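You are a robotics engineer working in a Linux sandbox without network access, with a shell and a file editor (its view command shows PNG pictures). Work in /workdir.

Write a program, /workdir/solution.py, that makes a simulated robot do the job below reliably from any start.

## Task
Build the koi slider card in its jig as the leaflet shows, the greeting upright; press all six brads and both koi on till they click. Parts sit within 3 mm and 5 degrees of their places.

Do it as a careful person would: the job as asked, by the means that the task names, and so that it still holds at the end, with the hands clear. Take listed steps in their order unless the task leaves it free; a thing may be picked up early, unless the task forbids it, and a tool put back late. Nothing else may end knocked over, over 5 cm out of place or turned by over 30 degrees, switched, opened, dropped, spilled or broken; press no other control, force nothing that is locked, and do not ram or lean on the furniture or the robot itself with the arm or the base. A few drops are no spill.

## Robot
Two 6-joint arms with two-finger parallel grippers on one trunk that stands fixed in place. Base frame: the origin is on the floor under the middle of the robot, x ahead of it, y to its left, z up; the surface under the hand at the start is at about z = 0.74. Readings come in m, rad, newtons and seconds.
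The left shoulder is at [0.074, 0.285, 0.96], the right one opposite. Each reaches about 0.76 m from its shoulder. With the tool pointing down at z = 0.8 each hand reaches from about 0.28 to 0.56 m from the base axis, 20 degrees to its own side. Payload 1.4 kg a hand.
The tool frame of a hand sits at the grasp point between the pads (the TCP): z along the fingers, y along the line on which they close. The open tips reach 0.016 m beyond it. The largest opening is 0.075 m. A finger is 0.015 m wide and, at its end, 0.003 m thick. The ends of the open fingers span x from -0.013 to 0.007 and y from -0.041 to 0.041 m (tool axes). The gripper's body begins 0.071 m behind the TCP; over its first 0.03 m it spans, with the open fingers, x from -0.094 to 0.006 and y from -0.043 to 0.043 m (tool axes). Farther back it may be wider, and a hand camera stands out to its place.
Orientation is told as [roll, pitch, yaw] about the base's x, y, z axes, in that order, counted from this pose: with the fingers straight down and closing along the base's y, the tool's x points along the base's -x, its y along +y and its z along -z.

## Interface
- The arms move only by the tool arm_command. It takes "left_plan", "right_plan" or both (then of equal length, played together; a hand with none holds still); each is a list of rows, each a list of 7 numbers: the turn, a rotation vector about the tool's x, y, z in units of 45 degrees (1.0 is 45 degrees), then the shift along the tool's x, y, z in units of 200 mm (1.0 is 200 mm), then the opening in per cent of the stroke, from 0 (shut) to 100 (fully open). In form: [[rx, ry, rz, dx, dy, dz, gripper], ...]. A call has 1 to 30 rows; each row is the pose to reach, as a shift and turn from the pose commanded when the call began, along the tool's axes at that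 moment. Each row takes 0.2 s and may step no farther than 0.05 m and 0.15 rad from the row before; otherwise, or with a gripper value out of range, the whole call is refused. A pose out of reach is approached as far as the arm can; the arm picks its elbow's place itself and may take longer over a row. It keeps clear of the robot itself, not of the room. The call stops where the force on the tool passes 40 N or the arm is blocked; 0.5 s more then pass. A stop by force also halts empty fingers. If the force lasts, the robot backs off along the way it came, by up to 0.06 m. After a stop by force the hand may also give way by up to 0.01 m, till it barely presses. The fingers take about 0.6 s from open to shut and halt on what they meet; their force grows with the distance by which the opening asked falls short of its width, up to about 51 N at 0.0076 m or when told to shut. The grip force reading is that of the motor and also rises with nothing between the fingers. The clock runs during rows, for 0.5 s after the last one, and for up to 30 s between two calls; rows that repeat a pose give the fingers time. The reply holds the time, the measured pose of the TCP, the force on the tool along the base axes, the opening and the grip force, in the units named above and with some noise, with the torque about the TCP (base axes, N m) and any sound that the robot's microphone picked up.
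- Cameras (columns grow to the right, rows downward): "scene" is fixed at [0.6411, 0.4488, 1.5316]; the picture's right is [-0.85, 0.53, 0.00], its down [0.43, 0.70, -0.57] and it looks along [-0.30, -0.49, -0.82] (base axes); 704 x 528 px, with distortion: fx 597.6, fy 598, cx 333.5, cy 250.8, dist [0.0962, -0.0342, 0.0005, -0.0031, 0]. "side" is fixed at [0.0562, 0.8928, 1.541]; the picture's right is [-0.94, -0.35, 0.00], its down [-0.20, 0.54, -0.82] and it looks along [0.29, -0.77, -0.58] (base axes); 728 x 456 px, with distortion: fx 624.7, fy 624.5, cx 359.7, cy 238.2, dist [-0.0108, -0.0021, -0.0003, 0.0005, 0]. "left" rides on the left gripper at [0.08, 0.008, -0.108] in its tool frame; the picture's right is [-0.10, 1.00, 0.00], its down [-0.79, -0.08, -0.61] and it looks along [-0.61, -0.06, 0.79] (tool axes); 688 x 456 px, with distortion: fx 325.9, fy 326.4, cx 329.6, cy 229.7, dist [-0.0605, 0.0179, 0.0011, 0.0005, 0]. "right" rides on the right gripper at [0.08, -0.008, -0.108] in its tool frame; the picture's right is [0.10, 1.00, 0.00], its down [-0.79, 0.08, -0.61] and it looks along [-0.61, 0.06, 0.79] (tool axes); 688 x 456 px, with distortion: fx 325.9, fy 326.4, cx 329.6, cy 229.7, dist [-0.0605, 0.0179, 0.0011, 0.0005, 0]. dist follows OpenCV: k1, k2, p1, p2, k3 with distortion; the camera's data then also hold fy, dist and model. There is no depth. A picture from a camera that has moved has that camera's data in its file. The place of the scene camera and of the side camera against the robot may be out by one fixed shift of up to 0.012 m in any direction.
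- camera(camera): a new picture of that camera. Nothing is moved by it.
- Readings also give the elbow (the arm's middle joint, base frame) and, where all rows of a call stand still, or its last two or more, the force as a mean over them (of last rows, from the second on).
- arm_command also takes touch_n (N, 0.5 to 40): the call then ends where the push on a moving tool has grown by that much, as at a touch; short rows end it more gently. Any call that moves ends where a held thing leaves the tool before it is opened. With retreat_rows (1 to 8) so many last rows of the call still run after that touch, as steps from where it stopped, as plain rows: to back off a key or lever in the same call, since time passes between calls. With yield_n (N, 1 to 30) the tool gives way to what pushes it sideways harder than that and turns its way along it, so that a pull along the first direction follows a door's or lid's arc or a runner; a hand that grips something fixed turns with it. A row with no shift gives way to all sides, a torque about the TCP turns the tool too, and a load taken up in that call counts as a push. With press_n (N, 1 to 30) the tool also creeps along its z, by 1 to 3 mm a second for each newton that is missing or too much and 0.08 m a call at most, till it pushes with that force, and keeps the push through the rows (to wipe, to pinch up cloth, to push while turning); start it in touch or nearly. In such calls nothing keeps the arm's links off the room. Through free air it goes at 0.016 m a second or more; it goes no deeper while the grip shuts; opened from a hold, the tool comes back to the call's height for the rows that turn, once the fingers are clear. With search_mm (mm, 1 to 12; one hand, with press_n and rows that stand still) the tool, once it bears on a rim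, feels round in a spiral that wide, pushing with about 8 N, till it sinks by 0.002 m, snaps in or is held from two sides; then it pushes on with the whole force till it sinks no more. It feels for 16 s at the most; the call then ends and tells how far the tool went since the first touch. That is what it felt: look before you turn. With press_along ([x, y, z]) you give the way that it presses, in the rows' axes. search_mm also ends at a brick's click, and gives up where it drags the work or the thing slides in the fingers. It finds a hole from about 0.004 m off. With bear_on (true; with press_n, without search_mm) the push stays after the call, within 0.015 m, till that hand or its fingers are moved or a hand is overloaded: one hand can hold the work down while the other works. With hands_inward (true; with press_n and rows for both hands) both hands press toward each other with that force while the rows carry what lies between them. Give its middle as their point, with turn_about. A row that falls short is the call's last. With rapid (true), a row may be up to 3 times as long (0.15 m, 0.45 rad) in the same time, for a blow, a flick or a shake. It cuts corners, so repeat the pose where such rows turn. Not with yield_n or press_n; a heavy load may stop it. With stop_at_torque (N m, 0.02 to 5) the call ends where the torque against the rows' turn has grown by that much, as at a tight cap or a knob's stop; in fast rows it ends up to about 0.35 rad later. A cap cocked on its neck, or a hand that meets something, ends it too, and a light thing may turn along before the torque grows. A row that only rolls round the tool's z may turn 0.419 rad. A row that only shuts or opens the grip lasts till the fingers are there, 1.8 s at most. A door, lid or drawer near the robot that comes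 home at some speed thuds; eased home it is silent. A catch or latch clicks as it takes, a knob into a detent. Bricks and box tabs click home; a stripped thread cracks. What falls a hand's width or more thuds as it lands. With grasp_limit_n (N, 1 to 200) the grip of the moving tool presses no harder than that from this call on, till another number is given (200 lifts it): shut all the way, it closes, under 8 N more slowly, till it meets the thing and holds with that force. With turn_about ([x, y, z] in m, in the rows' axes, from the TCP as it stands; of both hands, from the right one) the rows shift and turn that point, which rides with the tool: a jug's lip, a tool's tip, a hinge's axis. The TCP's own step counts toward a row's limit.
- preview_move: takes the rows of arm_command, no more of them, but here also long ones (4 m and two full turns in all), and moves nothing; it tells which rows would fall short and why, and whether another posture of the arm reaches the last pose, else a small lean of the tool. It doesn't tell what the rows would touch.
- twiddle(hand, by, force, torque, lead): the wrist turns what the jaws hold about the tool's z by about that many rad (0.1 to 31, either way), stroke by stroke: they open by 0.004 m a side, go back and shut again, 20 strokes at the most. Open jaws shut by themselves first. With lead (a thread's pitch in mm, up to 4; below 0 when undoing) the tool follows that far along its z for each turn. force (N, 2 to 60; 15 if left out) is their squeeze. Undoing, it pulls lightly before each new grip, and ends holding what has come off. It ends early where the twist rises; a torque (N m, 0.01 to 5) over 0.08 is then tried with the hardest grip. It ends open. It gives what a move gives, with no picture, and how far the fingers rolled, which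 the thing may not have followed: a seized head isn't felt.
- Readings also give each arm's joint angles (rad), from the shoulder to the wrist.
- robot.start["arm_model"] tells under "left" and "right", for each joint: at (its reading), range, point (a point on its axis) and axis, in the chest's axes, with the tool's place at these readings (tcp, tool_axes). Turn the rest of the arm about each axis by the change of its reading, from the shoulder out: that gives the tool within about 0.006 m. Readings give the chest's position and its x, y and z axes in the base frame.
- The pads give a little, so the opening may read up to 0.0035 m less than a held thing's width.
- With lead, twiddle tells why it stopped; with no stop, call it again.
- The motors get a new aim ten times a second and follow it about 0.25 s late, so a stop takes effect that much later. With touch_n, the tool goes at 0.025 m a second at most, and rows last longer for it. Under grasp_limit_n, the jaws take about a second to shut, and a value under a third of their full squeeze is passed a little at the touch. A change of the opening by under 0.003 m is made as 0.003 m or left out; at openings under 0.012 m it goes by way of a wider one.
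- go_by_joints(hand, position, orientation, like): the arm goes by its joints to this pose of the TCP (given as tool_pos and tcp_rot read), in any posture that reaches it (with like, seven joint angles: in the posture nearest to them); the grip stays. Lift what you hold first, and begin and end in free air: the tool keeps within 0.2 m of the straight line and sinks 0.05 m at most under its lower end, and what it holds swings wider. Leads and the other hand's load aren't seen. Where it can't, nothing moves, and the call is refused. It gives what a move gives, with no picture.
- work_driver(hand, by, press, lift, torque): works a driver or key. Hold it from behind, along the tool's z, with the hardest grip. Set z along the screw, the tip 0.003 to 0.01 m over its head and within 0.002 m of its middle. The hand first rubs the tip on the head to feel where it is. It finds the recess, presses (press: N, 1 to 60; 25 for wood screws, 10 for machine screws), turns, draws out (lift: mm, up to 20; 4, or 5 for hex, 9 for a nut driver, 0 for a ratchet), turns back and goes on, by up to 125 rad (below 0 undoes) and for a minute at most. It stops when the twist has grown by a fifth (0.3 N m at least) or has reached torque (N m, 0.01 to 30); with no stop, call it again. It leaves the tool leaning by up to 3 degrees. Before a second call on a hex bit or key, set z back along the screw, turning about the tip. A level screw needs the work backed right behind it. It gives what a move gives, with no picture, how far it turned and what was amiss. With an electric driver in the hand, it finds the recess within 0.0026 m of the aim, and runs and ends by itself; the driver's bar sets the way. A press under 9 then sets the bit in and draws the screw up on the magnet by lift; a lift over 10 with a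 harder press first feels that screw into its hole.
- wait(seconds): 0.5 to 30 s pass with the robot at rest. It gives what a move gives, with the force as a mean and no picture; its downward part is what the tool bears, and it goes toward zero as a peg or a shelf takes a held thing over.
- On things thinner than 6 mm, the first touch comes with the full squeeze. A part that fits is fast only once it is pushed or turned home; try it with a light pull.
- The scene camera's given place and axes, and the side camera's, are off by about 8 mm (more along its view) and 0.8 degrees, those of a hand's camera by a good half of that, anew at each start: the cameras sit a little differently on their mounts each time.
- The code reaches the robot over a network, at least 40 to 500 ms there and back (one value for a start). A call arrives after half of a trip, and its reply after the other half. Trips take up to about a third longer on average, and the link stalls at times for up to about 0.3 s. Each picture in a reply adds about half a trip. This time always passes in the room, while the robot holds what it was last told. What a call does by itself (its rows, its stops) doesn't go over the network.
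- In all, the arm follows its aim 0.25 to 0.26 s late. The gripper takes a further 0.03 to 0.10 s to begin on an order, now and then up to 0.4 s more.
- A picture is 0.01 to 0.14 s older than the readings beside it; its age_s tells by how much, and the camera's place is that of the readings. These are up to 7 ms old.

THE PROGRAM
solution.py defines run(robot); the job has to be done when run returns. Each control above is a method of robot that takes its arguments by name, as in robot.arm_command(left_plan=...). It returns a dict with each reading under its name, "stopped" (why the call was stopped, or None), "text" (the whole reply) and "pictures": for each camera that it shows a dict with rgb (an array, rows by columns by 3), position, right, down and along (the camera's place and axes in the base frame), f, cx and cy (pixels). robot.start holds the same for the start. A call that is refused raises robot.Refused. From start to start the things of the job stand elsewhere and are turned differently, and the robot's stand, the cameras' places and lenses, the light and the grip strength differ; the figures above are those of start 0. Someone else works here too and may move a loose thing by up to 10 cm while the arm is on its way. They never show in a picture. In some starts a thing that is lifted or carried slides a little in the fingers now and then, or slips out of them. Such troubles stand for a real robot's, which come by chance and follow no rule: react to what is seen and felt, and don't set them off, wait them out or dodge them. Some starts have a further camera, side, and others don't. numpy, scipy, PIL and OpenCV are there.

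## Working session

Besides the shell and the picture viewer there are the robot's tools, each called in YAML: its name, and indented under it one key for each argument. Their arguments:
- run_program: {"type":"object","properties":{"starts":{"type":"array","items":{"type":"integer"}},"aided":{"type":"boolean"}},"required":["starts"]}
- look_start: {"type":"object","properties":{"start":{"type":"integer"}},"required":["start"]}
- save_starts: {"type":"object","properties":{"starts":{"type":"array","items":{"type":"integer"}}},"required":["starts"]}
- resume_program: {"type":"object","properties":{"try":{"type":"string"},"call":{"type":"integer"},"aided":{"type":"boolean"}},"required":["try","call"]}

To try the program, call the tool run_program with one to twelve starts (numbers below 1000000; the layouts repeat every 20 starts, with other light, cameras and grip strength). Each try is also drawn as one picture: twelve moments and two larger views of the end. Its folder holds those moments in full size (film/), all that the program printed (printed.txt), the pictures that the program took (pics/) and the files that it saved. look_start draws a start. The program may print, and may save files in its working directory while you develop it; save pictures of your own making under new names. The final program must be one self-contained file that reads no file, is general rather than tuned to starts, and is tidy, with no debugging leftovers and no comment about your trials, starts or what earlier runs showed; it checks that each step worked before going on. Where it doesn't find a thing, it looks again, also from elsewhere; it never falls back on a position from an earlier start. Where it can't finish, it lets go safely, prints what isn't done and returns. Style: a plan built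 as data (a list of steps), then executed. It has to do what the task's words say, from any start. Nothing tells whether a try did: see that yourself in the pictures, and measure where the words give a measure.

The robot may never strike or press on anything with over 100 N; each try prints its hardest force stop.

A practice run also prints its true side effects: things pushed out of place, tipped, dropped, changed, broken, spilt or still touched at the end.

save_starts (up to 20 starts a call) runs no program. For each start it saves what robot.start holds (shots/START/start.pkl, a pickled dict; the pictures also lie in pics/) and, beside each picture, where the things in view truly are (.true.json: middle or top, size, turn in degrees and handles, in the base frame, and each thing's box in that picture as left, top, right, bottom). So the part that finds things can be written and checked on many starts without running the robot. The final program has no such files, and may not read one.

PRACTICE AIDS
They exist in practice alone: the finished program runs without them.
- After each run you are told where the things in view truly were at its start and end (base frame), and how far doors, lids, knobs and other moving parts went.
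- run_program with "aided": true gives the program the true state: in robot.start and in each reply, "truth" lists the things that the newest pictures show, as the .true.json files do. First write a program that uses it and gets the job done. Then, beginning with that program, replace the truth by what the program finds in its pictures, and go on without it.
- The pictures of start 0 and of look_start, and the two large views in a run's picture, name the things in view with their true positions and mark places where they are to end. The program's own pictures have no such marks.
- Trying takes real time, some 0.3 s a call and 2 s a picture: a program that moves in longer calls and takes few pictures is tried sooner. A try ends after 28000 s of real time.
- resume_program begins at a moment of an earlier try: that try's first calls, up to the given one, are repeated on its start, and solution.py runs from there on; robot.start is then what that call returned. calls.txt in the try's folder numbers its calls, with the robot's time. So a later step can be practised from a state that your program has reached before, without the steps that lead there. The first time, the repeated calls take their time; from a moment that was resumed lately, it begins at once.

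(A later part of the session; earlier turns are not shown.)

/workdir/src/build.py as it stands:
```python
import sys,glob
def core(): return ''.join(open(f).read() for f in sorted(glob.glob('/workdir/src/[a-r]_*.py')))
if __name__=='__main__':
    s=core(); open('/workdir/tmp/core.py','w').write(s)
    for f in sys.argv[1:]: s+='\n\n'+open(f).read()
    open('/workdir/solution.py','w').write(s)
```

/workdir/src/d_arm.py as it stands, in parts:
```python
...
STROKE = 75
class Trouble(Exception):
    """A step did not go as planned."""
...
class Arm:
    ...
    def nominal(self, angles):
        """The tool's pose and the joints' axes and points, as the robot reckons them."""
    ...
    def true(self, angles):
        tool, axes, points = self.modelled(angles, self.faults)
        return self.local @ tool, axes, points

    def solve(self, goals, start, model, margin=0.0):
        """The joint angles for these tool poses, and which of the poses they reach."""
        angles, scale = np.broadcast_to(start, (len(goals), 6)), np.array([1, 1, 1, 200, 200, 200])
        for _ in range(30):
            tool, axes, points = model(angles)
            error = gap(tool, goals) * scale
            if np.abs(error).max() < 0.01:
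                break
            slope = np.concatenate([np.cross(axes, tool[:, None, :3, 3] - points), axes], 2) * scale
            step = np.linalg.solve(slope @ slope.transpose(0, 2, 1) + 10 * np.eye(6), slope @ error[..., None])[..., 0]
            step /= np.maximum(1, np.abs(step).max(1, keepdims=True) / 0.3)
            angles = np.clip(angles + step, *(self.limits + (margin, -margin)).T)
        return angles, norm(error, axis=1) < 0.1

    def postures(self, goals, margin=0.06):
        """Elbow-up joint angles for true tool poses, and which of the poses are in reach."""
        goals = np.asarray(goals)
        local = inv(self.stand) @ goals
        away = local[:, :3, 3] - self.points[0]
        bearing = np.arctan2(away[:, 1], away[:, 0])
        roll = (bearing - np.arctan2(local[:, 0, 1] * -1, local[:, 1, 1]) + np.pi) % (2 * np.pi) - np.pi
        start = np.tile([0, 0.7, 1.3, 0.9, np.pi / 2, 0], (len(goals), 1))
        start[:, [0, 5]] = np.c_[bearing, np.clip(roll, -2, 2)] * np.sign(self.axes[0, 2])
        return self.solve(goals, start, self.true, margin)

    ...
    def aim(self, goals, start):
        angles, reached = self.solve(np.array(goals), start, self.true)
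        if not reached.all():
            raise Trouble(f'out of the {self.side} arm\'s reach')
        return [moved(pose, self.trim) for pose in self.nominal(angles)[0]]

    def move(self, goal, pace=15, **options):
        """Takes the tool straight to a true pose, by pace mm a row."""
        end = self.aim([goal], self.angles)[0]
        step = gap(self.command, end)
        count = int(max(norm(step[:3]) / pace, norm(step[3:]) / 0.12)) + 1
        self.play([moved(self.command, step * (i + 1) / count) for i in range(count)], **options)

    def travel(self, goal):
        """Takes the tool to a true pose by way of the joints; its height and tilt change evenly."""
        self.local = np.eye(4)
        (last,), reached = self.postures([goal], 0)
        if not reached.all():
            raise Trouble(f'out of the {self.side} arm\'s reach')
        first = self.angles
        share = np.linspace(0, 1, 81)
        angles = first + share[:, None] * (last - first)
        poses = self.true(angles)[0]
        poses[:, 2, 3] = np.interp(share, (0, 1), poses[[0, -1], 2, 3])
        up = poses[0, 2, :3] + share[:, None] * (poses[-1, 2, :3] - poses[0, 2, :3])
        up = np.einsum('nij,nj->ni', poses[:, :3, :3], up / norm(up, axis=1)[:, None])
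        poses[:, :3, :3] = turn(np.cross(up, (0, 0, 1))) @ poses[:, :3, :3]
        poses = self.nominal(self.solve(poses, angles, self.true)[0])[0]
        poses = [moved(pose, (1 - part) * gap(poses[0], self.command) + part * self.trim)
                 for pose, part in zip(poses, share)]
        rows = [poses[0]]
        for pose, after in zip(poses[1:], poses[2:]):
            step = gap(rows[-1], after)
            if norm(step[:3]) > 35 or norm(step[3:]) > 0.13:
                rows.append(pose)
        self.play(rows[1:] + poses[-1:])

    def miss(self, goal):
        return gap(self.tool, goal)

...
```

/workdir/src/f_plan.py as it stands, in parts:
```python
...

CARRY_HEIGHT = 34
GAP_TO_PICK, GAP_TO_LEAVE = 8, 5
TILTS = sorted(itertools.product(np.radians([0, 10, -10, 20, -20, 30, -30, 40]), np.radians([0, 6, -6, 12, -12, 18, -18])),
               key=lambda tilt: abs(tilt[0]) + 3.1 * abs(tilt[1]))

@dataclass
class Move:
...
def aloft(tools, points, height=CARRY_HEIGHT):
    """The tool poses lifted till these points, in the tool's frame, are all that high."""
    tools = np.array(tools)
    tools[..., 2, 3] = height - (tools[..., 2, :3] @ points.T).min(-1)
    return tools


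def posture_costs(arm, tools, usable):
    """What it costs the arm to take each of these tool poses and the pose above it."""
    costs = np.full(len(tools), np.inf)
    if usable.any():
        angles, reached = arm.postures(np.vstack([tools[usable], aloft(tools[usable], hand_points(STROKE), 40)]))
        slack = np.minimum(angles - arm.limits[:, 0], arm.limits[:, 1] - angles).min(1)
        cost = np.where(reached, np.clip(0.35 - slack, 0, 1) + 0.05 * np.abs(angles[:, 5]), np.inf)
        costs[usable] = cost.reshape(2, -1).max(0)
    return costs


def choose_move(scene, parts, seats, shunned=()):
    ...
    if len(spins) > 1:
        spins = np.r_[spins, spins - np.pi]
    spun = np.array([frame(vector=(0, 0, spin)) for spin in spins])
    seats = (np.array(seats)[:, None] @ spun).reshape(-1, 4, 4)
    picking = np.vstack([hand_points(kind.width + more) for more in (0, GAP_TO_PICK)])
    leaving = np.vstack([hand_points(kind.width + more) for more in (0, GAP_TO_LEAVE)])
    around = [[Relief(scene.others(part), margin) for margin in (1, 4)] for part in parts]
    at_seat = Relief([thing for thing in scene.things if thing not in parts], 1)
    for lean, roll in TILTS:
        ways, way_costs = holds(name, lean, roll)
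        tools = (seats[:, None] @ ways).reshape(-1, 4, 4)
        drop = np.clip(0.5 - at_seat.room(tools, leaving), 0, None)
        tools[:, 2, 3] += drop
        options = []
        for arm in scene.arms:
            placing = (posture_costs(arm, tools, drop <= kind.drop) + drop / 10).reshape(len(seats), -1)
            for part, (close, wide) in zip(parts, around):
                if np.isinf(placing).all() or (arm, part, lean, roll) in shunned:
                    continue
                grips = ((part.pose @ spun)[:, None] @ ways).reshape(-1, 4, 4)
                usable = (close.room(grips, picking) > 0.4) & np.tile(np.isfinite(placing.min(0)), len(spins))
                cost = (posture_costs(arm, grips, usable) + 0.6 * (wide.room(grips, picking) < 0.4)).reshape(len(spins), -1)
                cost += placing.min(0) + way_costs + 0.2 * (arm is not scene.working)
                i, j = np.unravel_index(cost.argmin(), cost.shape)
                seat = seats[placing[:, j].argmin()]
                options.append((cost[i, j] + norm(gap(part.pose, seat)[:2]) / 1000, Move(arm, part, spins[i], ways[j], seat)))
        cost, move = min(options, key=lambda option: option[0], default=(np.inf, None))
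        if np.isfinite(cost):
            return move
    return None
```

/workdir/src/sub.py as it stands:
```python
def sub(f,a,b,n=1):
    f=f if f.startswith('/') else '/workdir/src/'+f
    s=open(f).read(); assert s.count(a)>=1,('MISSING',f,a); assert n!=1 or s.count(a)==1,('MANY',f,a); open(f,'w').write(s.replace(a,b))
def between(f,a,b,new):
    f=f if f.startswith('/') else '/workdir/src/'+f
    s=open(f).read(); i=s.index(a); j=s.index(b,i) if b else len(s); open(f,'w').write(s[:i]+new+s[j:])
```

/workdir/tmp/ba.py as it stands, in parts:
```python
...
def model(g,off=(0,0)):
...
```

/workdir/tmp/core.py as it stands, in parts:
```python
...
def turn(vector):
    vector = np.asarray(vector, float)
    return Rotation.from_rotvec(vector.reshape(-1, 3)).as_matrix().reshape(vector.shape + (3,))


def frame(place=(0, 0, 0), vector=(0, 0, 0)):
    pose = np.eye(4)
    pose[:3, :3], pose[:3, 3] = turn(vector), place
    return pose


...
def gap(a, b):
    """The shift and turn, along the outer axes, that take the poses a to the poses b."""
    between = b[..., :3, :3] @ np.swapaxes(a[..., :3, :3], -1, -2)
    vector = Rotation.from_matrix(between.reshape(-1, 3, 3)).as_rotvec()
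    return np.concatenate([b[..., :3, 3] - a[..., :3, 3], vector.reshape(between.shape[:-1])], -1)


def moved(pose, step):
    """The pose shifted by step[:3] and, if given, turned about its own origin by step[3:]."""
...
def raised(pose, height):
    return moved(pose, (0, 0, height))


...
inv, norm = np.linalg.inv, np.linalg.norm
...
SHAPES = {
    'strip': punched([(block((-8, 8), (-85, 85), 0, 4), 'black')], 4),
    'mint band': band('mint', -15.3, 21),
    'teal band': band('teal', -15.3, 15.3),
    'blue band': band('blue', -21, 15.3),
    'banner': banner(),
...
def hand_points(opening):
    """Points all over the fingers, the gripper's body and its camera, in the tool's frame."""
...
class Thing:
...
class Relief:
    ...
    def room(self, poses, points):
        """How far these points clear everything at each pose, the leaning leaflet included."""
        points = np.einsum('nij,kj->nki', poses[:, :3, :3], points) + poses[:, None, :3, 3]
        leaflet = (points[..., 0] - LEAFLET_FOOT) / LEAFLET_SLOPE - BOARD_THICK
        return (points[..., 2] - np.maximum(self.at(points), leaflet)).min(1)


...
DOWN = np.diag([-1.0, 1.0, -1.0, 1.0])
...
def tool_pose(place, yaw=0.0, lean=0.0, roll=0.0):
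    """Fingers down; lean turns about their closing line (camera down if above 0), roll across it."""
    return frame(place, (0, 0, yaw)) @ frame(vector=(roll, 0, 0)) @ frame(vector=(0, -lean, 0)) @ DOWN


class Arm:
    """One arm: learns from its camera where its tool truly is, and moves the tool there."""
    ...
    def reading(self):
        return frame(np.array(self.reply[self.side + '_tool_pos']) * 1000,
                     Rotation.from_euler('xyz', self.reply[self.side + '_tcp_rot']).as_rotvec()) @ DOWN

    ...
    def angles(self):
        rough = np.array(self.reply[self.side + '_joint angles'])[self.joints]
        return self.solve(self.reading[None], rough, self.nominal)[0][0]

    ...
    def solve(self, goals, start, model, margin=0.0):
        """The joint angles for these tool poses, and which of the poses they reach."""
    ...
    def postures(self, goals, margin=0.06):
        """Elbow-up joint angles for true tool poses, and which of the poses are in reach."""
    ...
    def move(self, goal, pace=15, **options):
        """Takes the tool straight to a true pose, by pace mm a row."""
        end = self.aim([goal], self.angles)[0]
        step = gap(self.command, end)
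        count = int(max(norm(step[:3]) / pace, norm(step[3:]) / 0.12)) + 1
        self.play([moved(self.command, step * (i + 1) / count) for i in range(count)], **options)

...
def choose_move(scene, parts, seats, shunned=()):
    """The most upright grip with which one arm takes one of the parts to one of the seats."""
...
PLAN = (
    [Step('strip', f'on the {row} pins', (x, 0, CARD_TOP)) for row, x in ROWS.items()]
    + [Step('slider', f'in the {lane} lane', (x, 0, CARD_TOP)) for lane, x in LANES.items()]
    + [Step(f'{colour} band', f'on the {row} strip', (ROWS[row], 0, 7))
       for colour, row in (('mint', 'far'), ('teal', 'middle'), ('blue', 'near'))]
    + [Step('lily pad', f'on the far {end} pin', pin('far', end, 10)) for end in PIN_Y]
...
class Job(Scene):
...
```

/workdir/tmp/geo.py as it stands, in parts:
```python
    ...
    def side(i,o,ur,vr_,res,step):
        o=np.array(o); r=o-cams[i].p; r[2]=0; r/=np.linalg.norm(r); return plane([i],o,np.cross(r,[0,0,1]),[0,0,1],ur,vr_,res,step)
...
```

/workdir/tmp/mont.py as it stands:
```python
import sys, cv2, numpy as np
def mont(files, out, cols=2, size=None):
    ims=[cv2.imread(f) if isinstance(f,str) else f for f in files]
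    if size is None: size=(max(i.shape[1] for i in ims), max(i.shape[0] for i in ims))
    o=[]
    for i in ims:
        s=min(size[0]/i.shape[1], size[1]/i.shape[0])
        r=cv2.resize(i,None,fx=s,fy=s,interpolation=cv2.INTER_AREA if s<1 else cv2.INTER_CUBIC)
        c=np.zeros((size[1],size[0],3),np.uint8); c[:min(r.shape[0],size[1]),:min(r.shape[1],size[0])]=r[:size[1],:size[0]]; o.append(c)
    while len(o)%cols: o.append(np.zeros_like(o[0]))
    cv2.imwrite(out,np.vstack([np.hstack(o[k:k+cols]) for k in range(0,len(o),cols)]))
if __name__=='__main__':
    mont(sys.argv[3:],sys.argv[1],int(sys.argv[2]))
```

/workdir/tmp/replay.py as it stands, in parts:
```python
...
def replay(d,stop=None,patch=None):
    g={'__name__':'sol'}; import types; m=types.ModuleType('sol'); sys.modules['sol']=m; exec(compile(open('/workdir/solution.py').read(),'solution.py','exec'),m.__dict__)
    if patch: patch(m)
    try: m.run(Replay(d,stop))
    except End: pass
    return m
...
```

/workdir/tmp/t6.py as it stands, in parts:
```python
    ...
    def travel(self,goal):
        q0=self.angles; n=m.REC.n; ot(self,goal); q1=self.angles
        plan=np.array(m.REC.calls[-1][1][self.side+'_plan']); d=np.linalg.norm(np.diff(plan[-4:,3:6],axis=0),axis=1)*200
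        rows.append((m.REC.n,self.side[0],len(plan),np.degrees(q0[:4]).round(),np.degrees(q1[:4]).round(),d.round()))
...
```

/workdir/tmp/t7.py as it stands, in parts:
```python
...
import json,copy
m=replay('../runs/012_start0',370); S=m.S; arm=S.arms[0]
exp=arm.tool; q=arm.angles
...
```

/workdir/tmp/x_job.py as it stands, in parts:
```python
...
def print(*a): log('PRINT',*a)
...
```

```bash
cd /workdir; cat > tmp/x_lag.py <<'E'
import pickle
np.set_printoptions(precision=1,suppress=True,linewidth=170)
def run(robot):
    st=pickle.load(open('/workdir/shots/0/start.pkl','rb')) if 0 else None
    class R: pass
    r=R(); r.arm_command=robot.arm_command; r.start=dict(robot.start); r.start['arm_model']=MODEL
    r.start['pictures']={'left':dict(rgb=np.zeros((10,10,3),np.uint8),f=300,cx=5,cy=5,position=[0,0,0],right=[1,0,0],down=[0,1,0],along=[0,0,1])}
    arm=Arm(r,'left'); arm.opening=0; arm.stand=np.eye(4)
    def tr(rep): return np.array([t for t in rep['truth'] if 'mint' in t['name']][0]['centre'])*1000
    arm.move(raised(arm.tool,90))
    rng=np.random.default_rng(0); L=[]
    def pose(b,e,yaw,lean):
        best=None
        for rad in np.arange(250,700,2):
            g=tool_pose((74+rad*np.cos(b),285+rad*np.sin(b),880),yaw,lean); q,ok=arm.postures([g],0)
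            if ok[0] and (best is None or abs(q[0,2]-e)<best[0]): best=(abs(q[0,2]-e),g)
            elif best is not None and not ok[0]: break
        return best[1]
    def radial(b,e,yaw,lean):
        gs=np.array([tool_pose((74+rad*np.cos(b),285+rad*np.sin(b),880),yaw,lean) for rad in np.arange(250,700,2)]); q,ok=arm.postures(gs,0)
        return gs[np.argmin(np.abs(q[:,2]-e)+100*~ok)]
    seq=[(-44,26,-90,0),(-64,41,-60,-30),(-44,26,-90,0),(-44,45,-90,0),(-44,26,-90,0),(-64,45,-90,0),(-44,40,-90,0),(-64,41,-60,-30),(-44,23,-90,0),(-52,47,30,10),(-44,40,-90,0),(-52,47,30,10),(-26,130,-90,0),(-44,31,-90,0),(-26,130,-90,0),(-44,50,-90,0),(-44,23,-90,0),(-44,90,-90,0),(-44,23,-90,0),(-44,35,-90,0)]
    for b,e,yaw,lean in seq:
        g=radial(*np.radians([b,e,yaw,lean])); t0=arm.reply['time']
        try: arm.travel(g)
        except Trouble as t: L.append(str(t))
        a=arm.reply; ra=arm.reading[:3,3]; w=robot.wait(seconds=1.5); arm.reply=w
        L.append(f"{b,e,yaw,lean} dur {a['time']-t0:.1f} q {np.degrees(arm.angles[:4]).round()} true moved {tr(w)-tr(a)} reading moved {arm.reading[:3,3]-ra}")
    print('\n'.join(L))
E
python3 - <<'E'
import pickle,numpy as np
st=pickle.load(open('/workdir/shots/0/start.pkl','rb'))
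def cl(x):
    if isinstance(x,dict): return {k:cl(v) for k,v in x.items()}
    return np.asarray(x).tolist()
open('/workdir/tmp/x_model.py','w').write('MODEL=%r\n'%cl(st['arm_model']))
E
cd src; python3 build.py ../tmp/x_model.py ../tmp/x_lag.py
```

```text
(no output)
```

resume_program:
  try: "012_start0"
  call: 259
  aided: true

```text
start 0: the program ran to its end; ended at 410 s after 41 calls; force stops 0; side effects: sc mint is still touched; picture: runs/015_start0/film.png
truly, at the start (base frame, m): black spacer strip middle [0.559, -0.3, 0.761], turned -90.0 degrees; black spacer strip middle [0.511, -0.3, 0.761], turned -90.0 degrees; black spacer strip middle [0.463, -0.3, 0.761], turned -90.0 degrees; mint green inked band middle [0.472, 0.19, 0.76], turned -90.0 degrees; teal inked band middle [0.397, 0.19, 0.76], turned -90.0 degrees; blue inked band middle [0.547, 0.19, 0.76], turned -90.0 degrees; greeting banner middle [0.327, 0.19, 0.76], turned -90.0 degrees; lily pad middle [0.327, -0.245, 0.76], turned -90.0 degrees; white slider middle [0.383, -0.036, 0.755], turned -130.0 degrees; lily pad middle [0.327, -0.345, 0.76], turned -90.0 degrees; white slider middle [0.382, 0.015, 0.755], turned 57.0 degrees; orange koi middle [0.397, -0.242, 0.761], turned -90.0 degrees; orange koi middle [0.397, -0.342, 0.761], turned -90.0 degrees; gold brad middle [0.39, -0.174, 0.754], turned -125.0 degrees; gold brad middle [0.598, 0.039, 0.745], turned -145.0 degrees; gold brad middle [0.313, -0.137, 0.754], turned -117.0 degrees
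truly, at the end (base frame, m): black spacer strip middle [0.442, -0.056, 0.754], turned -90.0 degrees; black spacer strip middle [0.531, -0.056, 0.754], turned -90.0 degrees; black spacer strip middle [0.486, -0.056, 0.754], turned -90.0 degrees; mint green inked band middle [0.402, -0.076, 0.839], turned -90.0 degrees; teal inked band middle [0.397, 0.19, 0.76], turned -90.0 degrees; blue inked band middle [0.547, 0.19, 0.76], turned -90.0 degrees; greeting banner middle [0.327, 0.19, 0.76], turned -90.0 degrees; lily pad middle [0.327, -0.245, 0.76], turned -90.0 degrees; white slider middle [0.508, -0.056, 0.758], turned 110.0 degrees; lily pad middle [0.327, -0.345, 0.76], turned -90.0 degrees; white slider middle [0.464, -0.056, 0.758], turned 12.0 degrees; orange koi middle [0.397, -0.243, 0.761], turned -90.0 degrees; orange koi middle [0.397, -0.343, 0.761], turned -90.0 degrees; gold brad middle [0.39, -0.174, 0.754], turned -125.0 degrees; gold brad middle [0.598, 0.039, 0.745], turned -145.0 degrees; gold brad middle [0.313, -0.137, 0.754], turned -117.0 degrees
(-44, 26, -90, 0) dur 2.7 q [48. 63. 31. 84.] true moved [0. 0. 0.] reading moved [0.8 1.  0. ]
(-64, 41, -60, -30) dur 2.1 q [62. 44. 79. 86.] true moved [0. 0. 0.] reading moved [ 0.1  0.2 -0.1]
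(-44, 26, -90, 0) dur 2.2 q [48. 64. 29. 83.] true moved [ 5. -6.  8.] reading moved [ 1.7 -2.1  1.4]
(-44, 45, -90, 0) dur 1.0 q [48. 56. 44. 80.] true moved [-4.  4. -5.] reading moved [-0.4  0.3 -0.1]
(-44, 26, -90, 0) dur 0.9 q [48. 64. 29. 83.] true moved [ 8. -7.  7.] reading moved [ 3.5 -4.5  1. ]
(-64, 45, -90, 0) dur 1.7 q [65. 57. 43. 80.] true moved [0. 0. 0.] reading moved [-0.2  0.1 -0.2]
(-44, 40, -90, 0) dur 1.7 q [48. 58. 39. 82.] true moved [0. 0. 0.] reading moved [-0.6 -0.6 -0.3]
(-64, 41, -60, -30) dur 2.1 q [62. 44. 80. 86.] true moved [0. 0. 0.] reading moved [ 0.1  0.2 -0.2]
(-44, 23, -90, 0) dur 2.1 q [48. 64. 30. 83.] true moved [ 4. -4.  7.] reading moved [0.2 0.3 0.2]
(-52, 47, 30, 10) dur 5.0 q [50. 55. 45. 78.] true moved [-1.  0.  0.] reading moved [-0.4  0.1 -0.5]
(-44, 40, -90, 0) dur 4.8 q [48. 59. 39. 82.] true moved [ 0. -1.  0.] reading moved [ 0.  -0.3  0.3]
(-52, 47, 30, 10) dur 4.7 q [50. 54. 46. 77.] true moved [0. 0. 0.] reading moved [-0.2 -0.4  0.2]
(-26, 130, -90, 0) dur 4.7 q [ 35.   9. 117.  53.] true moved [0. 1. 0.] reading moved [-0.3 -0.2  0. ]
(-44, 31, -90, 0) dur 2.1 q [48. 64. 30. 83.] true moved [ 8. -8.  7.] reading moved [ 2.  -2.  -3.8]
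(-26, 130, -90, 0) dur 2.1 q [ 36.   9. 118.  54.] true moved [0. 0. 1.] reading moved [-0.2  0.   0.1]
(-44, 50, -90, 0) dur 2.1 q [48. 53. 49. 77.] true moved [0. 0. 0.] reading moved [ 0.1 -0.1  0.1]
(-44, 23, -90, 0) dur 0.9 q [48. 63. 30. 83.] true moved [ 6. -6. 10.] reading moved [0.  0.4 0. ]
(-44, 90, -90, 0) dur 1.5 q [49. 30. 89. 61.] true moved [-3.  4. -3.] reading moved [-0.2  0.3  0. ]
(-44, 23, -90, 0) dur 1.5 q [48. 63. 30. 83.] true moved [ 7. -6. 10.] reading moved [-0.5  0.2 -0.4]
(-44, 35, -90, 0) dur 0.9 q [48. 63. 33. 84.] true moved [0. 0. 1.] reading moved [-0.1  0.1 -0.1]
```

```bash
cd /workdir/tmp; cat > t8.py <<'E'
from ov import *
def patch(m):
    op=m.Arm.play
    def play(self,poses,**k):
        if m.REC.n+1 in (343,370,545):
            q=self.angles; out=[]
            for p in poses: q=self.solve(p[None],q,self.nominal)[0][0]; out.append(np.degrees(q).round())
            print(m.REC.n+1); print(np.array(out)[::1 if len(out)<12 else 2].T.astype(int))
        op(self,poses,**k)
    m.Arm.play=play
m=replay('../runs/012_start0',546,patch)
print(np.degrees(m.S.arms[0].limits).round().T); print(m.S.arms[0].points.round()); print(m.REC.start['arm_model']['left']['range'])
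E
python3 t8.py
```

```text
Traceback (most recent call last):
  File "/workdir/tmp/t8.py", line 11, in <module>
    m=replay('../runs/012_start0',546,patch)
  File "/workdir/tmp/replay.py", line 19, in replay
    try: m.run(Replay(d,stop))
         ~~~~~^^^^^^^^^^^^^^^^
  File "solution.py", line 1131, in run
    arm.move(raised(arm.tool,90))
    ~~~~~~~~^^^^^^^^^^^^^^^^^^^^^
  File "solution.py", line 622, in move
    end = self.aim([goal], self.angles)[0]
          ~~~~~~~~^^^^^^^^^^^^^^^^^^^^^
  File "solution.py", line 617, in aim
    raise Trouble(f'out of the {self.side} arm\'s reach')
sol.Trouble: out of the left arm's reach
```

```bash
cd /workdir/src; python3 build.py ../tmp/dev.py ../tmp/x_job.py; cd ../tmp; python3 t8.py
```

```text
343
[[ 18  22  25  29  32  36  39  43  44]
 [ 62  64  65  67  69  70  72  74  74]
 [ 52  49  45  42  38  35  32  28  27]
 [ 64  66  68  69  71  72  74  75  76]
 [ 88  88  88  88  88  88  88  88  88]
 [-72 -68 -64 -61 -57 -54 -50 -47 -45]]
370
[[ 46  48  50  52  55  58  61  64  65]
 [ 80  80  78  74  71  69  67  67  67]
 [ 22  22  22  26  32  37  41  43  43]
 [ 79  75  71  63  55  48  42  36  36]
 [ 85  83  83  82  83  85  87  90  90]
 [-39 -32 -28 -22 -15  -8  -2   4   4]]
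545
[[ 45  46  47  48  49  49  50  50  51  52]
 [ 79  82  85  88  88  88  84  80  72  66]
 [ 22  22  22  22  22  22  22  22  32  45]
 [ 82  86  86  86  86  86  86  86  77  68]
 [ 88  88  88  88  87  85  84  82  80  78]
 [-39 -26 -13   0  13  25  38  49  61  77]]
[[-146.  -86.   22.  -86.    4. -116.]
 [ 171.  116.  173.   86.  176.  116.]]
[[  60.  300.  919.]
 [  74.  285.  960.]
 [ 144.  210. 1203.]
 [ 315.   25. 1203.]
 [ 342.   -4. 1129.]
 [ 316.   25. 1094.]]
[[-2.58309, 3.01942], [-1.53589, 2.05949], [0.0, 0.0], [0.03491, 3.05433], [-1.53589, 1.53589], [0.03491, 3.10669], [-2.05949, 2.05949]]
```

```bash
cd /workdir/tmp; sed -i 's/out.append(np.degrees(q).round())/out.append(np.r_[np.degrees(q[1:4]),(self.stand@p)[:3,3]].round())/' t8.py; python3 t8.py | head -21
```

```text
343
[[ 62  64  65  67  69  70  72  74  74]
 [ 52  49  45  42  38  35  32  28  27]
 [ 64  66  68  69  71  72  74  75  76]
 [ 54  47  38  26  13  -2 -19 -38 -47]
 [261 227 194 161 133 105  78  52  41]
 [ 49  49  49  49  50  50  50  51  51]]
370
[[  80   80   78   74   71   69   67   67   67]
 [  22   22   22   26   32   37   41   43   43]
 [  79   75   71   63   55   48   42   36   36]
 [ -67  -81  -81  -89 -105 -123 -143 -164 -167]
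 [  24   -6  -35  -67  -94 -121 -148 -174 -176]
 [  35   33   46   58   60   62   63   65   65]]
545
[[  79   82   85   88   88   88   84   80   72   66]
 [  22   22   22   22   22   22   22   22   32   45]
 [  82   86   86   86   86   86   86   86   77   68]
 [ -58  -93 -120 -140 -155 -166 -167 -157 -165 -174]
 [  41   52   54   49   37   22   -3  -38  -52  -66]
 [  47   28    6   -9  -12  -10   19   54   57   59]]
```

```bash
cd /workdir; cat > tmp/x_lag.py <<'E'
np.set_printoptions(precision=1,suppress=True,linewidth=170,sign=' ',floatmode='fixed')
def run(robot):
    class R: pass
    r=R(); r.arm_command=robot.arm_command; r.start=dict(robot.start); r.start['arm_model']=MODEL
    r.start['pictures']={'left':dict(rgb=np.zeros((10,10,3),np.uint8),f=300,cx=5,cy=5,position=[0,0,0],right=[1,0,0],down=[0,1,0],along=[0,0,1])}
    arm=Arm(r,'left'); arm.opening=0; arm.stand=np.eye(4)
    arm.play([raised(arm.command,15),raised(arm.command,30)]+[raised(arm.command,30)]*5)
    rad=np.r_[arm.reading[:2,3]-(74,285),0]; rad/=norm(rad); B=np.array([rad,np.cross((0,0,1),rad),(0,0,1)])
    ref=gap(arm.command,arm.reading)[:3]; L=[]
    def e(): return B@(gap(arm.command,arm.reading)[:3]-ref)
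    for rows in (1,6):
      for d in [(2,0,0),(-2,0,0),(-2,0,0),(2,0,0),(0,0,-2),(0,0,-2),(0,0,-2),(0,0,-2),(1,0,0),(-1,0,0),(0,0,4),(0,0,4),(0,2,0),(0,-2,0)]:
        c=arm.command; arm.play([moved(c,np.array(d)@B*(i+1)/rows) for i in range(rows)]); s=f"{rows} {d} {e()}"
        for k in range(2): arm.reply=robot.wait(seconds=0.5); s+=f" {e()}"
        L.append(s+f" {np.degrees(arm.reply['left_joint angles'])[[1,3,4]]}")
    print('\n'.join(L))
E
cd src; python3 build.py ../tmp/x_model.py ../tmp/x_lag.py
```

```text
(no output)
```

resume_program:
  try: "012_start0"
  call: 260

```text
start 0: the program ran to its end; ended at 423 s after 85 calls; force stops 0; side effects: sc mint is still touched; picture: runs/016_start0/film.png
truly, at the start (base frame, m): black spacer strip middle [0.559, -0.3, 0.761], turned -90.0 degrees; black spacer strip middle [0.511, -0.3, 0.761], turned -90.0 degrees; black spacer strip middle [0.463, -0.3, 0.761], turned -90.0 degrees; mint green inked band middle [0.472, 0.19, 0.76], turned -90.0 degrees; teal inked band middle [0.397, 0.19, 0.76], turned -90.0 degrees; blue inked band middle [0.547, 0.19, 0.76], turned -90.0 degrees; greeting banner middle [0.327, 0.19, 0.76], turned -90.0 degrees; lily pad middle [0.327, -0.245, 0.76], turned -90.0 degrees; white slider middle [0.383, -0.036, 0.755], turned -130.0 degrees; lily pad middle [0.327, -0.345, 0.76], turned -90.0 degrees; white slider middle [0.382, 0.015, 0.755], turned 57.0 degrees; orange koi middle [0.397, -0.242, 0.761], turned -90.0 degrees; orange koi middle [0.397, -0.342, 0.761], turned -90.0 degrees; gold brad middle [0.39, -0.174, 0.754], turned -125.0 degrees; gold brad middle [0.598, 0.039, 0.745], turned -145.0 degrees; gold brad middle [0.313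, -0.137, 0.754], turned -117.0 degrees
truly, at the end (base frame, m): black spacer strip middle [0.442, -0.056, 0.754], turned -90.0 degrees; black spacer strip middle [0.531, -0.056, 0.754], turned -90.0 degrees; black spacer strip middle [0.486, -0.056, 0.754], turned -90.0 degrees; mint green inked band middle [0.52, -0.05, 0.81], turned -90.0 degrees; teal inked band middle [0.397, 0.19, 0.76], turned -90.0 degrees; blue inked band middle [0.547, 0.19, 0.76], turned -90.0 degrees; greeting banner middle [0.327, 0.19, 0.76], turned -90.0 degrees; lily pad middle [0.327, -0.245, 0.76], turned -90.0 degrees; white slider middle [0.508, -0.056, 0.758], turned 110.0 degrees; lily pad middle [0.327, -0.345, 0.76], turned -90.0 degrees; white slider middle [0.464, -0.056, 0.758], turned 12.0 degrees; orange koi middle [0.397, -0.243, 0.761], turned -90.0 degrees; orange koi middle [0.397, -0.343, 0.761], turned -90.0 degrees; gold brad middle [0.39, -0.174, 0.754], turned -125.0 degrees; gold brad middle [0.598, 0.039, 0.745], turned -145.0 degrees; gold brad middle [0.313, -0.137, 0.754], turned -117.0 degrees
1 (2, 0, 0) [-5.6  1.0 -8.2] [-7.1  0.4 -9.3] [-7.1  0.4 -9.3] [ 74.6  20.9  73.0]
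1 (-2, 0, 0) [-1.5  1.2 -5.7] [-0.2  0.6 -3.8] [-0.3  0.5 -3.8] [ 73.4  22.3  71.3]
1 (-2, 0, 0) [-3.7  1.0 -6.2] [-1.1  0.2 -2.7] [-1.1  0.3 -2.7] [ 70.4  28.1  68.6]
1 (2, 0, 0) [ 0.4  0.5  0.0] [-0.1  0.4 -0.3] [-0.0  0.4 -0.2] [ 71.3  25.8  69.4]
1 (0, 0, -2) [ 1.8  0.2  2.1] [ 1.8  0.2  2.1] [ 1.8  0.2  2.1] [ 71.8  24.8  69.6]
1 (0, 0, -2) [ 0.3  0.1 -0.8] [ 0.2  0.0 -1.0] [ 0.2  0.0 -1.0] [ 72.1  25.3  69.4]
1 (0, 0, -2) [-2.4 -0.2 -5.3] [-1.3  0.0 -4.7] [-1.3  0.0 -4.7] [ 71.7  27.2  68.2]
1 (0, 0, -2) [-1.4  0.0 -4.4] [-1.4  0.0 -4.3] [-1.4  0.0 -4.3] [ 71.7  27.6  67.9]
1 (1, 0, 0) [ 0.5 -0.1  0.4] [ 0.5 -0.1  0.5] [ 0.5 -0.1  0.5] [ 71.5  26.9  67.9]
1 (-1, 0, 0) [-0.8 -0.2 -3.9] [-1.0 -0.1 -4.2] [-1.0 -0.1 -4.2] [ 71.6  27.8  67.6]
1 (0, 0, 4) [ 0.3  0.2  0.4] [ 0.4  0.1  0.3] [ 0.4  0.1  0.3] [ 71.1  26.9  68.4]
1 (0, 0, 4) [ 1.5 -0.2  2.8] [ 1.6  0.2  3.3] [ 1.6  0.2  3.3] [ 71.2  25.2  69.6]
1 (0, 2, 0) [ 1.3 -0.6  1.9] [ 1.3 -0.6  2.0] [ 1.3 -0.6  2.0] [ 71.8  24.2  70.2]
1 (0, -2, 0) [-1.1  0.7 -3.3] [-0.1  0.3 -1.2] [-0.1  0.3 -1.1] [ 72.0  24.6  70.1]
6 (2, 0, 0) [ 1.3  0.3  3.7] [ 1.4  0.4  3.7] [-4.5  0.2 -6.3] [ 74.1  21.3  72.3]
6 (-2, 0, 0) [-1.6 -0.1 -5.2] [-0.8  0.2 -4.0] [-0.9  0.1 -4.0] [ 73.1  23.0  71.1]
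6 (-2, 0, 0) [-3.6 -0.2 -5.9] [ 0.0 -0.3 -1.3] [ 0.0 -0.3 -1.3] [ 70.4  27.7  68.6]
6 (2, 0, 0) [ 1.2  0.5  2.2] [ 1.2  0.5  2.2] [ 1.2  0.5  2.1] [ 71.1  25.6  69.3]
6 (0, 0, -2) [ 0.1  1.1 -2.9] [-1.1  0.4 -4.2] [-1.1  0.4 -4.2] [ 72.3  25.1  69.7]
6 (0, 0, -2) [ 0.0  0.1 -1.7] [-0.0  0.2 -1.7] [-0.1  0.2 -1.7] [ 72.2  25.2  69.4]
6 (0, 0, -2) [-1.4  0.3 -4.5] [-1.5  0.3 -4.6] [-1.5  0.3 -4.6] [ 72.0  26.6  68.6]
6 (0, 0, -2) [-0.2  0.3 -3.6] [-0.2  0.3 -3.6] [-0.2  0.3 -3.6] [ 71.8  27.2  67.9]
6 (1, 0, 0) [ 0.7  0.3  0.7] [ 0.8  0.4  0.7] [ 0.8  0.4  0.7] [ 71.7  26.7  68.0]
6 (-1, 0, 0) [-1.0  0.3 -4.3] [-1.0  0.3 -4.3] [-1.1  0.4 -4.3] [ 71.7  27.6  67.8]
6 (0, 0, 4) [ 0.1 -0.0 -0.4] [ 0.1 -0.0 -0.4] [ 0.2  0.0 -0.4] [ 71.2  26.9  68.4]
6 (0, 0, 4) [ 1.6  1.0  1.8] [ 0.3  0.6 -0.2] [ 0.3  0.6 -0.3] [ 72.3  23.8  70.5]
6 (0, 2, 0) [ 0.4 -0.6 -0.5] [ 0.3 -0.5 -0.5] [ 0.3 -0.5 -0.5] [ 72.3  23.8  70.5]
6 (0, -2, 0) [-0.2  0.3 -2.6] [-0.3  0.4 -2.6] [-0.3  0.4 -2.6] [ 72.4  24.1  70.4]
```

```bash
cd /workdir/src; cat sub.py; python3 - <<'E'
from sub import *
f='d_arm.py'
between(f,"        angles, scale = np.broadcast_to(start","    def postures(",'''        angles, scale = np.broadcast_to(start, (len(goals), 6)), np.array([1, 1, 1, 200, 200, 200])
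        low, high = (self.limits + (margin, -margin)).T
        for _ in range(25):
            tool, axes, points = model(angles)
            error = gap(tool, goals) * scale
            slope = np.concatenate([np.cross(axes, tool[:, None, :3, 3] - points), axes], 2) * scale
            for _ in range(2):
                step = np.linalg.solve(slope @ slope.transpose(0, 2, 1) + 10 * np.eye(6), slope @ error[..., None])[..., 0]
                slope[(angles <= low) & (step < 0) | (angles >= high) & (step > 0)] = 0
            before, angles = angles, np.clip(
                angles + step / np.maximum(1, np.abs(step).max(1, keepdims=True) / 0.3), low, high)
            if np.abs(angles - before).max() < 1e-5:
                break
        return angles, norm(error, axis=1) < 0.1

''')
between(f,"    def move(self","    def miss(",'''    def move(self, goal, pace=15, **options):
        """Takes the tool straight to a true pose, by pace mm a row."""
        end = self.aim([goal], self.angles)[0]
        step = gap(self.command, end)
        count = int(max(norm(step[:3]) / pace, norm(step[3:]) / 0.12)) + 1
        self.play([moved(self.command, step * (i + 1) / count) for i in range(count)] + [end], **options)

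    def travel(self, goal):
        """Takes the tool to a true pose by way of the joints; its height and tilt change evenly."""
        self.local = np.eye(4)
        (last,), reached = self.postures([goal], 0)
        if not reached.all():
            raise Trouble(f'out of the {self.side} arm\\'s reach')
        share = np.linspace(0, 1, 41)
        angles = self.angles + share[:, None] * (last - self.angles)
        poses = self.true(angles)[0]
        poses[:, 2, 3] = np.interp(share, (0, 1), poses[[0, -1], 2, 3])
        up = poses[0, 2, :3] + share[:, None] * (poses[-1, 2, :3] - poses[0, 2, :3])
        up = np.einsum('nij,nj->ni', poses[:, :3, :3], up / norm(up, axis=1)[:, None])
        poses[:, :3, :3] = turn(np.cross(up, (0, 0, 1))) @ poses[:, :3, :3]
        angles = self.solve(poses, angles, self.true)[0]
        poses = self.nominal(angles)[0]
        steps = gap(poses[:-1], poses[1:])
        rows = np.r_[0, np.cumsum(np.max([norm(steps[:, :3], axis=1) / 40, norm(steps[:, 3:], axis=1) / 0.135,
                                          np.abs(np.diff(angles[:, :3], axis=0)).max(1) / 0.12 + 1e-6], 0))]
        speeds = np.minimum(np.arange(rows[-1] + 2, 0, -1) / 3, 1)
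        share, known = np.interp(np.cumsum(speeds) / speeds.sum() * rows[-1], rows, share), share
        offset = gap(poses[0], self.command)
        poses = self.nominal(np.array([np.interp(share, known, joint) for joint in angles.T]).T)[0]
        poses = [moved(pose, (1 - part) * offset + part * self.trim) for pose, part in zip(poses, share)]
        self.play(poses + poses[-1:] * 2)

''')
f='f_plan.py'
sub(f,"CARRY_HEIGHT = 34","CARRY_HEIGHT = 45")
between(f,"TILTS = ","@dataclass",'''TILTS = sorted((0.5 * abs(lean) + 2.6 * abs(roll), lean, roll)
               for lean in np.radians(np.arange(-30, 41, 10)) for roll in np.radians(np.arange(-18, 19, 6)))


''')
between(f,"        angles, reached = arm.postures(np.vstack","    return costs",'''        angles, reached = arm.postures(np.vstack([tools[usable], aloft(tools[usable], hand_points(STROKE))]))
        slack = np.minimum(angles - arm.limits[:, 0], arm.limits[:, 1] - angles).min(1)
        stretch = np.clip((0.9 - angles[:, 2]) / 0.4, 0, None) ** 2
        cost = np.where(reached, np.clip(0.25 - slack, 0, 1) + stretch + 0.05 * np.abs(angles[:, 5]), np.inf)
        costs[usable] = cost.reshape(2, -1).max(0)
''')
sub(f,"    for lean, roll in TILTS:\n","    best, least = None, np.inf\n    for tilt_cost, lean, roll in TILTS:\n        if tilt_cost > least:\n            break\n")
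sub(f,"        options = []\n","")
between(f,"                cost = (posture_costs(arm, grips","\n\n\n# ---" if 0 else "    return None",'''                cost = 0.6 * (posture_costs(arm, grips, usable) + (wide.room(grips, picking) < 0.4)).reshape(len(spins), -1)
                cost += placing.min(0) + way_costs + tilt_cost + 0.1 * (arm is not scene.working)
                i, j = np.unravel_index(cost.argmin(), cost.shape)
                seat = seats[placing[:, j].argmin()]
                cost = cost[i, j] + norm(gap(part.pose, seat)[:2]) / 2000
                if cost < least:
                    best, least = Move(arm, part, spins[i], ways[j], seat), cost
''')
sub(f,"    return None","    return best")
E
tail -45 f_plan.py | head -60; cat ../tmp/reach.py | head -50
```

```text
def sub(f,a,b,n=1):
    f=f if f.startswith('/') else '/workdir/src/'+f
    s=open(f).read(); assert s.count(a)>=1,('MISSING',f,a); assert n!=1 or s.count(a)==1,('MANY',f,a); open(f,'w').write(s.replace(a,b))
def between(f,a,b,new):
    f=f if f.startswith('/') else '/workdir/src/'+f
    s=open(f).read(); i=s.index(a); j=s.index(b,i) if b else len(s); open(f,'w').write(s[:i]+new+s[j:])
        angles, reached = arm.postures(np.vstack([tools[usable], aloft(tools[usable], hand_points(STROKE))]))
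        slack = np.minimum(angles - arm.limits[:, 0], arm.limits[:, 1] - angles).min(1)
        stretch = np.clip((0.9 - angles[:, 2]) / 0.4, 0, None) ** 2
        cost = np.where(reached, np.clip(0.25 - slack, 0, 1) + stretch + 0.05 * np.abs(angles[:, 5]), np.inf)
        costs[usable] = cost.reshape(2, -1).max(0)
    return costs


def choose_move(scene, parts, seats, shunned=()):
    """The most upright grip with which one arm takes one of the parts to one of the seats."""
    name = parts[0].kind
    kind = KINDS[name]
    spins = np.radians(np.arange(0, 180, 15)) if name in ('slider', 'brad') else [0.0]
    if len(spins) > 1:
        spins = np.r_[spins, spins - np.pi]
    spun = np.array([frame(vector=(0, 0, spin)) for spin in spins])
    seats = (np.array(seats)[:, None] @ spun).reshape(-1, 4, 4)
    picking = np.vstack([hand_points(kind.width + more) for more in (0, GAP_TO_PICK)])
    leaving = np.vstack([hand_points(kind.width + more) for more in (0, GAP_TO_LEAVE)])
    around = [[Relief(scene.others(part), margin) for margin in (1, 4)] for part in parts]
    at_seat = Relief([thing for thing in scene.things if thing not in parts], 1)
    best, least = None, np.inf
    for tilt_cost, lean, roll in TILTS:
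        if tilt_cost > least:
            break
        ways, way_costs = holds(name, lean, roll)
        tools = (seats[:, None] @ ways).reshape(-1, 4, 4)
        drop = np.clip(0.5 - at_seat.room(tools, leaving), 0, None)
        tools[:, 2, 3] += drop
        for arm in scene.arms:
            placing = (posture_costs(arm, tools, drop <= kind.drop) + drop / 10).reshape(len(seats), -1)
            for part, (close, wide) in zip(parts, around):
                if np.isinf(placing).all() or (arm, part, lean, roll) in shunned:
                    continue
                grips = ((part.pose @ spun)[:, None] @ ways).reshape(-1, 4, 4)
                usable = (close.room(grips, picking) > 0.4) & np.tile(np.isfinite(placing.min(0)), len(spins))
                cost = 0.6 * (posture_costs(arm, grips, usable) + (wide.room(grips, picking) < 0.4)).reshape(len(spins), -1)
                cost += placing.min(0) + way_costs + tilt_cost + 0.1 * (arm is not scene.working)
                i, j = np.unravel_index(cost.argmin(), cost.shape)
                seat = seats[placing[:, j].argmin()]
                cost = cost[i, j] + norm(gap(part.pose, seat)[:2]) / 2000
                if cost < least:
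                    best, least = Move(arm, part, spins[i], ways[j], seat), cost
    return best

from kin import *
st=pickle.load(open('shots/0/start.pkl','rb'))
K={s:Kin(st,s) for s in('left','right')}
def ok(side,p,R):
    k=K[side]; b=np.array([0.06,0.3 if side=='left' else -0.3])
    az=np.arctan2(p[1]-b[1],p[0]-b[0]); yaw=np.arctan2(-R[1,0],-R[0,0])
    q0=np.array([az if side=='right' else -az,0.9,1.2,0.9,1.57,0])
    q0[5]=np.clip((az-yaw)*(1 if side=='right' else -1),-2,2)
    q,e=k.ik(np.array(p),R,q0,40); return e<1e-4 and q[2]>0.45,q
for name,p in [('strip far',(0.659,-0.3,0.775)),('strip far6',(0.659,-0.15,0.775)),('blue',(0.647,0.19,0.775)),('blue',(0.647,0.34,0.775)),('row far 3',(0.645,-0.055,0.785)),('row far 6',(0.645,0.095,0.785)),('row far 9',(0.595,0.145,0.785)),('row far 0',(0.545,-0.055,0.785)),('row far 11',(0.595,-0.055,0.785)),('row far 13',(0.545,0.145,0.785))]:
  for side in K:
    for yaw in (np.pi/2,-np.pi/2):
        res=[]
        for ty in (-40,-20,0,20,40):
            for tx in range(0,50,2):
                R=rv([0,-np.radians(tx),0])@rv([np.radians(ty),0,0])@Rof([0,0,yaw])
                o,q=ok(side,p,R)
                if o: break
            res.append(tx if o else '-')
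        print(name,p,side,round(np.degrees(yaw)),res)
```

```bash
cd /workdir/src; python3 build.py; cd ../tmp; cat > plantest.py <<'E'
import sys,pickle,json,glob,time
from core import *
import core
OFFS={0:(0,0),1:(0,150),2:(-100,0),3:(100,0),4:(50,50),5:(0,50),6:(100,150),7:(0,50),8:(50,50),9:(50,200),10:(50,150),11:(50,0),12:(0,100),13:(0,200),14:(-50,0),15:(-50,0),16:(50,100),17:(0,200),18:(-50,0),19:(0,150)}
def truth(k):
    T={}
    for f in glob.glob(f'shots/{k}/pics/*.true.json'):
        for t in json.load(open(f))['things']: T[(t['name'],tuple(t['centre']))]=t
    return list(T.values())
def make(k):
    class R: pass
    r=R(); r.start=pickle.load(open(f'../shots/{k}/start.pkl','rb')); S=Job(r)
    c=np.array([487+OFFS[k][0],-55+OFFS[k][1],749.])
    for a in S.arms: a.stand=frame(-c)
    def add(n,x,y,z): S.loose.append(Thing(n,SHAPES[n],frame((x,y,z))))
    for x in (-24,24,72): add('strip',x,-245,10)
    for n,x in (('banner',-160),('teal band',-90),('mint band',-15),('blue band',60)): add(n,x,245,10)
    for y in (-190,-290): add('koi',-90,y,8); add('lily pad',-160,y,10)
    for t in truth(k):
        for n in ('slider','brad'):
            if n in t['name']: p=np.array(t['centre'])*1000-c; add(n,p[0],p[1],0 if p[2]>2 else -9)
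    return S
def desc(m):
    h=np.degrees(Rotation.from_matrix((m.hold@DOWN)[:3,:3]).as_euler('xyz')); q,_=m.arm.postures([m.part.pose@frame(vector=(0,0,m.spin))@m.hold,m.seat@m.hold],0)
    return '%s%s y%.0f l%.0f r%.0f e%.0f/%.0f'%(m.part.kind[:4],m.arm.side[0].upper(),m.hold[1,3],-h[1],h[0],*np.degrees(q[:,2]))
if __name__=='__main__':
  for k in eval(sys.argv[1]):
    S=make(k); out=[]; t=time.time()
    for st in PLAN:
        parts=[p for p in S.loose if p.kind==st.kind]
        if not parts: continue
        m=choose_move(S,parts,[frame(st.seat)])
        if m is None: out.append(st.kind+' NONE'); p=parts[0]
        else: out.append(desc(m)); p=m.part; S.working=m.arm
        S.loose.remove(p); p.pose=frame(st.seat); S.built.append(p)
    print(k,'%.0fs'%(time.time()-t),' | '.join(out))
E
ls shots | head -3; sed -i "s#f'shots/{k}/pics#f'../shots/{k}/pics#" plantest.py; (python3 plantest.py '[0,3,9]' > o1.txt & python3 plantest.py '[2,6,11]' > o2.txt; wait); cat o1.txt o2.txt
```

```text
0
1
10
0 18s striR y-3 l-10 r0 e76/58 | striR y-1 l10 r0 e97/60 | striR y1 l-0 r0 e54/66 | slidR y-1 l-0 r0 e75/55 | slidR y1 l-0 r0 e58/56 | mintL y37 l40 r-0 e94/54 | tealL y35 l30 r-0 e117/64 | blueL y30 l10 r0 e59/53 | lilyR y-3 l30 r0 e154/66 | lilyR y-0 l10 r0 e134/54 | bannR y-6 l30 r0 e66/94 | bradR y6 l30 r-0 e136/66 | bradR y-1 l-0 r0 e115/55 | bradL y-8 l40 r0 e66/104 | koiR y-8 l20 r0 e117/61 | koiR y-3 l-0 r0 e117/57
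3 28s striR y-5 l-19 r19 e59/48 | striR y-7 l-30 r7 e51/51 | striR y-1 l10 r-18 e42/71 | slidR y8 l40 r-0 e120/71 | slidR y6 l30 r-0 e94/70 | mint band NONE | tealR y-68 l40 r-8 e52/56 | blue band NONE | lilyR y-4 l40 r0 e140/37 | lilyR y-2 l30 r0 e130/50 | bannR y-8 l40 r0 e50/61 | bradL y-8 l40 r0 e123/51 | bradR y-6 l30 r0 e139/50 | brad NONE | koiR y-11 l-30 r7 e89/31 | koiR y-11 l-30 r0 e64/51
9 34s striL y8 l40 r8 e55/61 | striL y68 l40 r8 e45/80 | striR y-8 l39 r-16 e56/60 | slidL y-4 l20 r0 e109/67 | slidL y-1 l-0 r0 e88/54 | mintL y-24 l-20 r0 e57/39 | tealL y30 l-0 r0 e91/64 | blueL y26 l-10 r6 e48/76 | lilyL y1 l20 r0 e87/65 | lilyL y3 l30 r0 e73/66 | bannL y-1 l-0 r0 e121/68 | bradL y4 l20 r0 e127/64 | bradL y6 l30 r-0 e107/66 | bradL y6 l30 r-0 e159/99 | koiL y2 l30 r-0 e74/54 | koiL y4 l40 r-0 e58/79
2 14s striR y1 l-0 r0 e112/71 | striR y1 l-0 r0 e125/85 | striR y1 l-0 r0 e97/96 | slidR y1 l-0 r0 e117/70 | slidR y1 l-0 r0 e89/85 | mintL y30 l10 r0 e121/59 | tealL y28 l-0 r0 e135/59 | blueL y28 l-0 r0 e95/73 | lilyR y-1 l-0 r0 e151/58 | lilyR y0 l-0 r0 e148/78 | bannL y-1 l-0 r0 e145/61 | bradL y1 l-0 r0 e68/54 | bradR y1 l-0 r0 e159/78 | bradR y1 l-0 r0 e133/54 | koiR y-3 l-0 r0 e138/79 | koiR y-3 l-0 r0 e142/91
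6 32s striL y68 l38 r23 e56/61 | striR y-68 l39 r-16 e57/46 | striR y-8 l38 r-23 e41/64 | slidL y6 l30 r-0 e102/57 | slidL y-4 l20 r0 e105/54 | mintL y65 l-20 r-13 e45/40 | tealL y-24 l-20 r-6 e86/48 | blue band NONE | lilyL y2 l30 r-0 e73/57 | lilyL y4 l40 r0 e57/52 | bannL y3 l-10 r0 e102/58 | bradL y8 l40 r-0 e69/78 | bradL y-8 l40 r0 e127/52 | bradL y6 l30 r-0 e146/78 | koiL y4 l40 r8 e63/35 | koi NONE
11 35s striR y-22 l-30 r0 e64/40 | striR y-3 l-10 r0 e50/55 | striR y1 l-0 r-12 e57/68 | slidR y6 l30 r-0 e107/72 | slidR y-1 l-0 r0 e81/51 | mintL y67 l-30 r-7 e79/48 | tealL y37 l40 r-0 e102/50 | blueL y33 l20 r6 e48/59 | lilyL y6 l40 r-0 e53/73 | lilyR y-1 l20 r0 e132/52 | bannR y-6 l30 r0 e49/77 | bradR y8 l40 r-0 e122/66 | bradR y-4 l20 r0 e132/52 | bradR y6 l30 r-0 e110/63 | koiR y-9 l-20 r0 e100/49 | koiR y-8 l20 r0 e98/58
```

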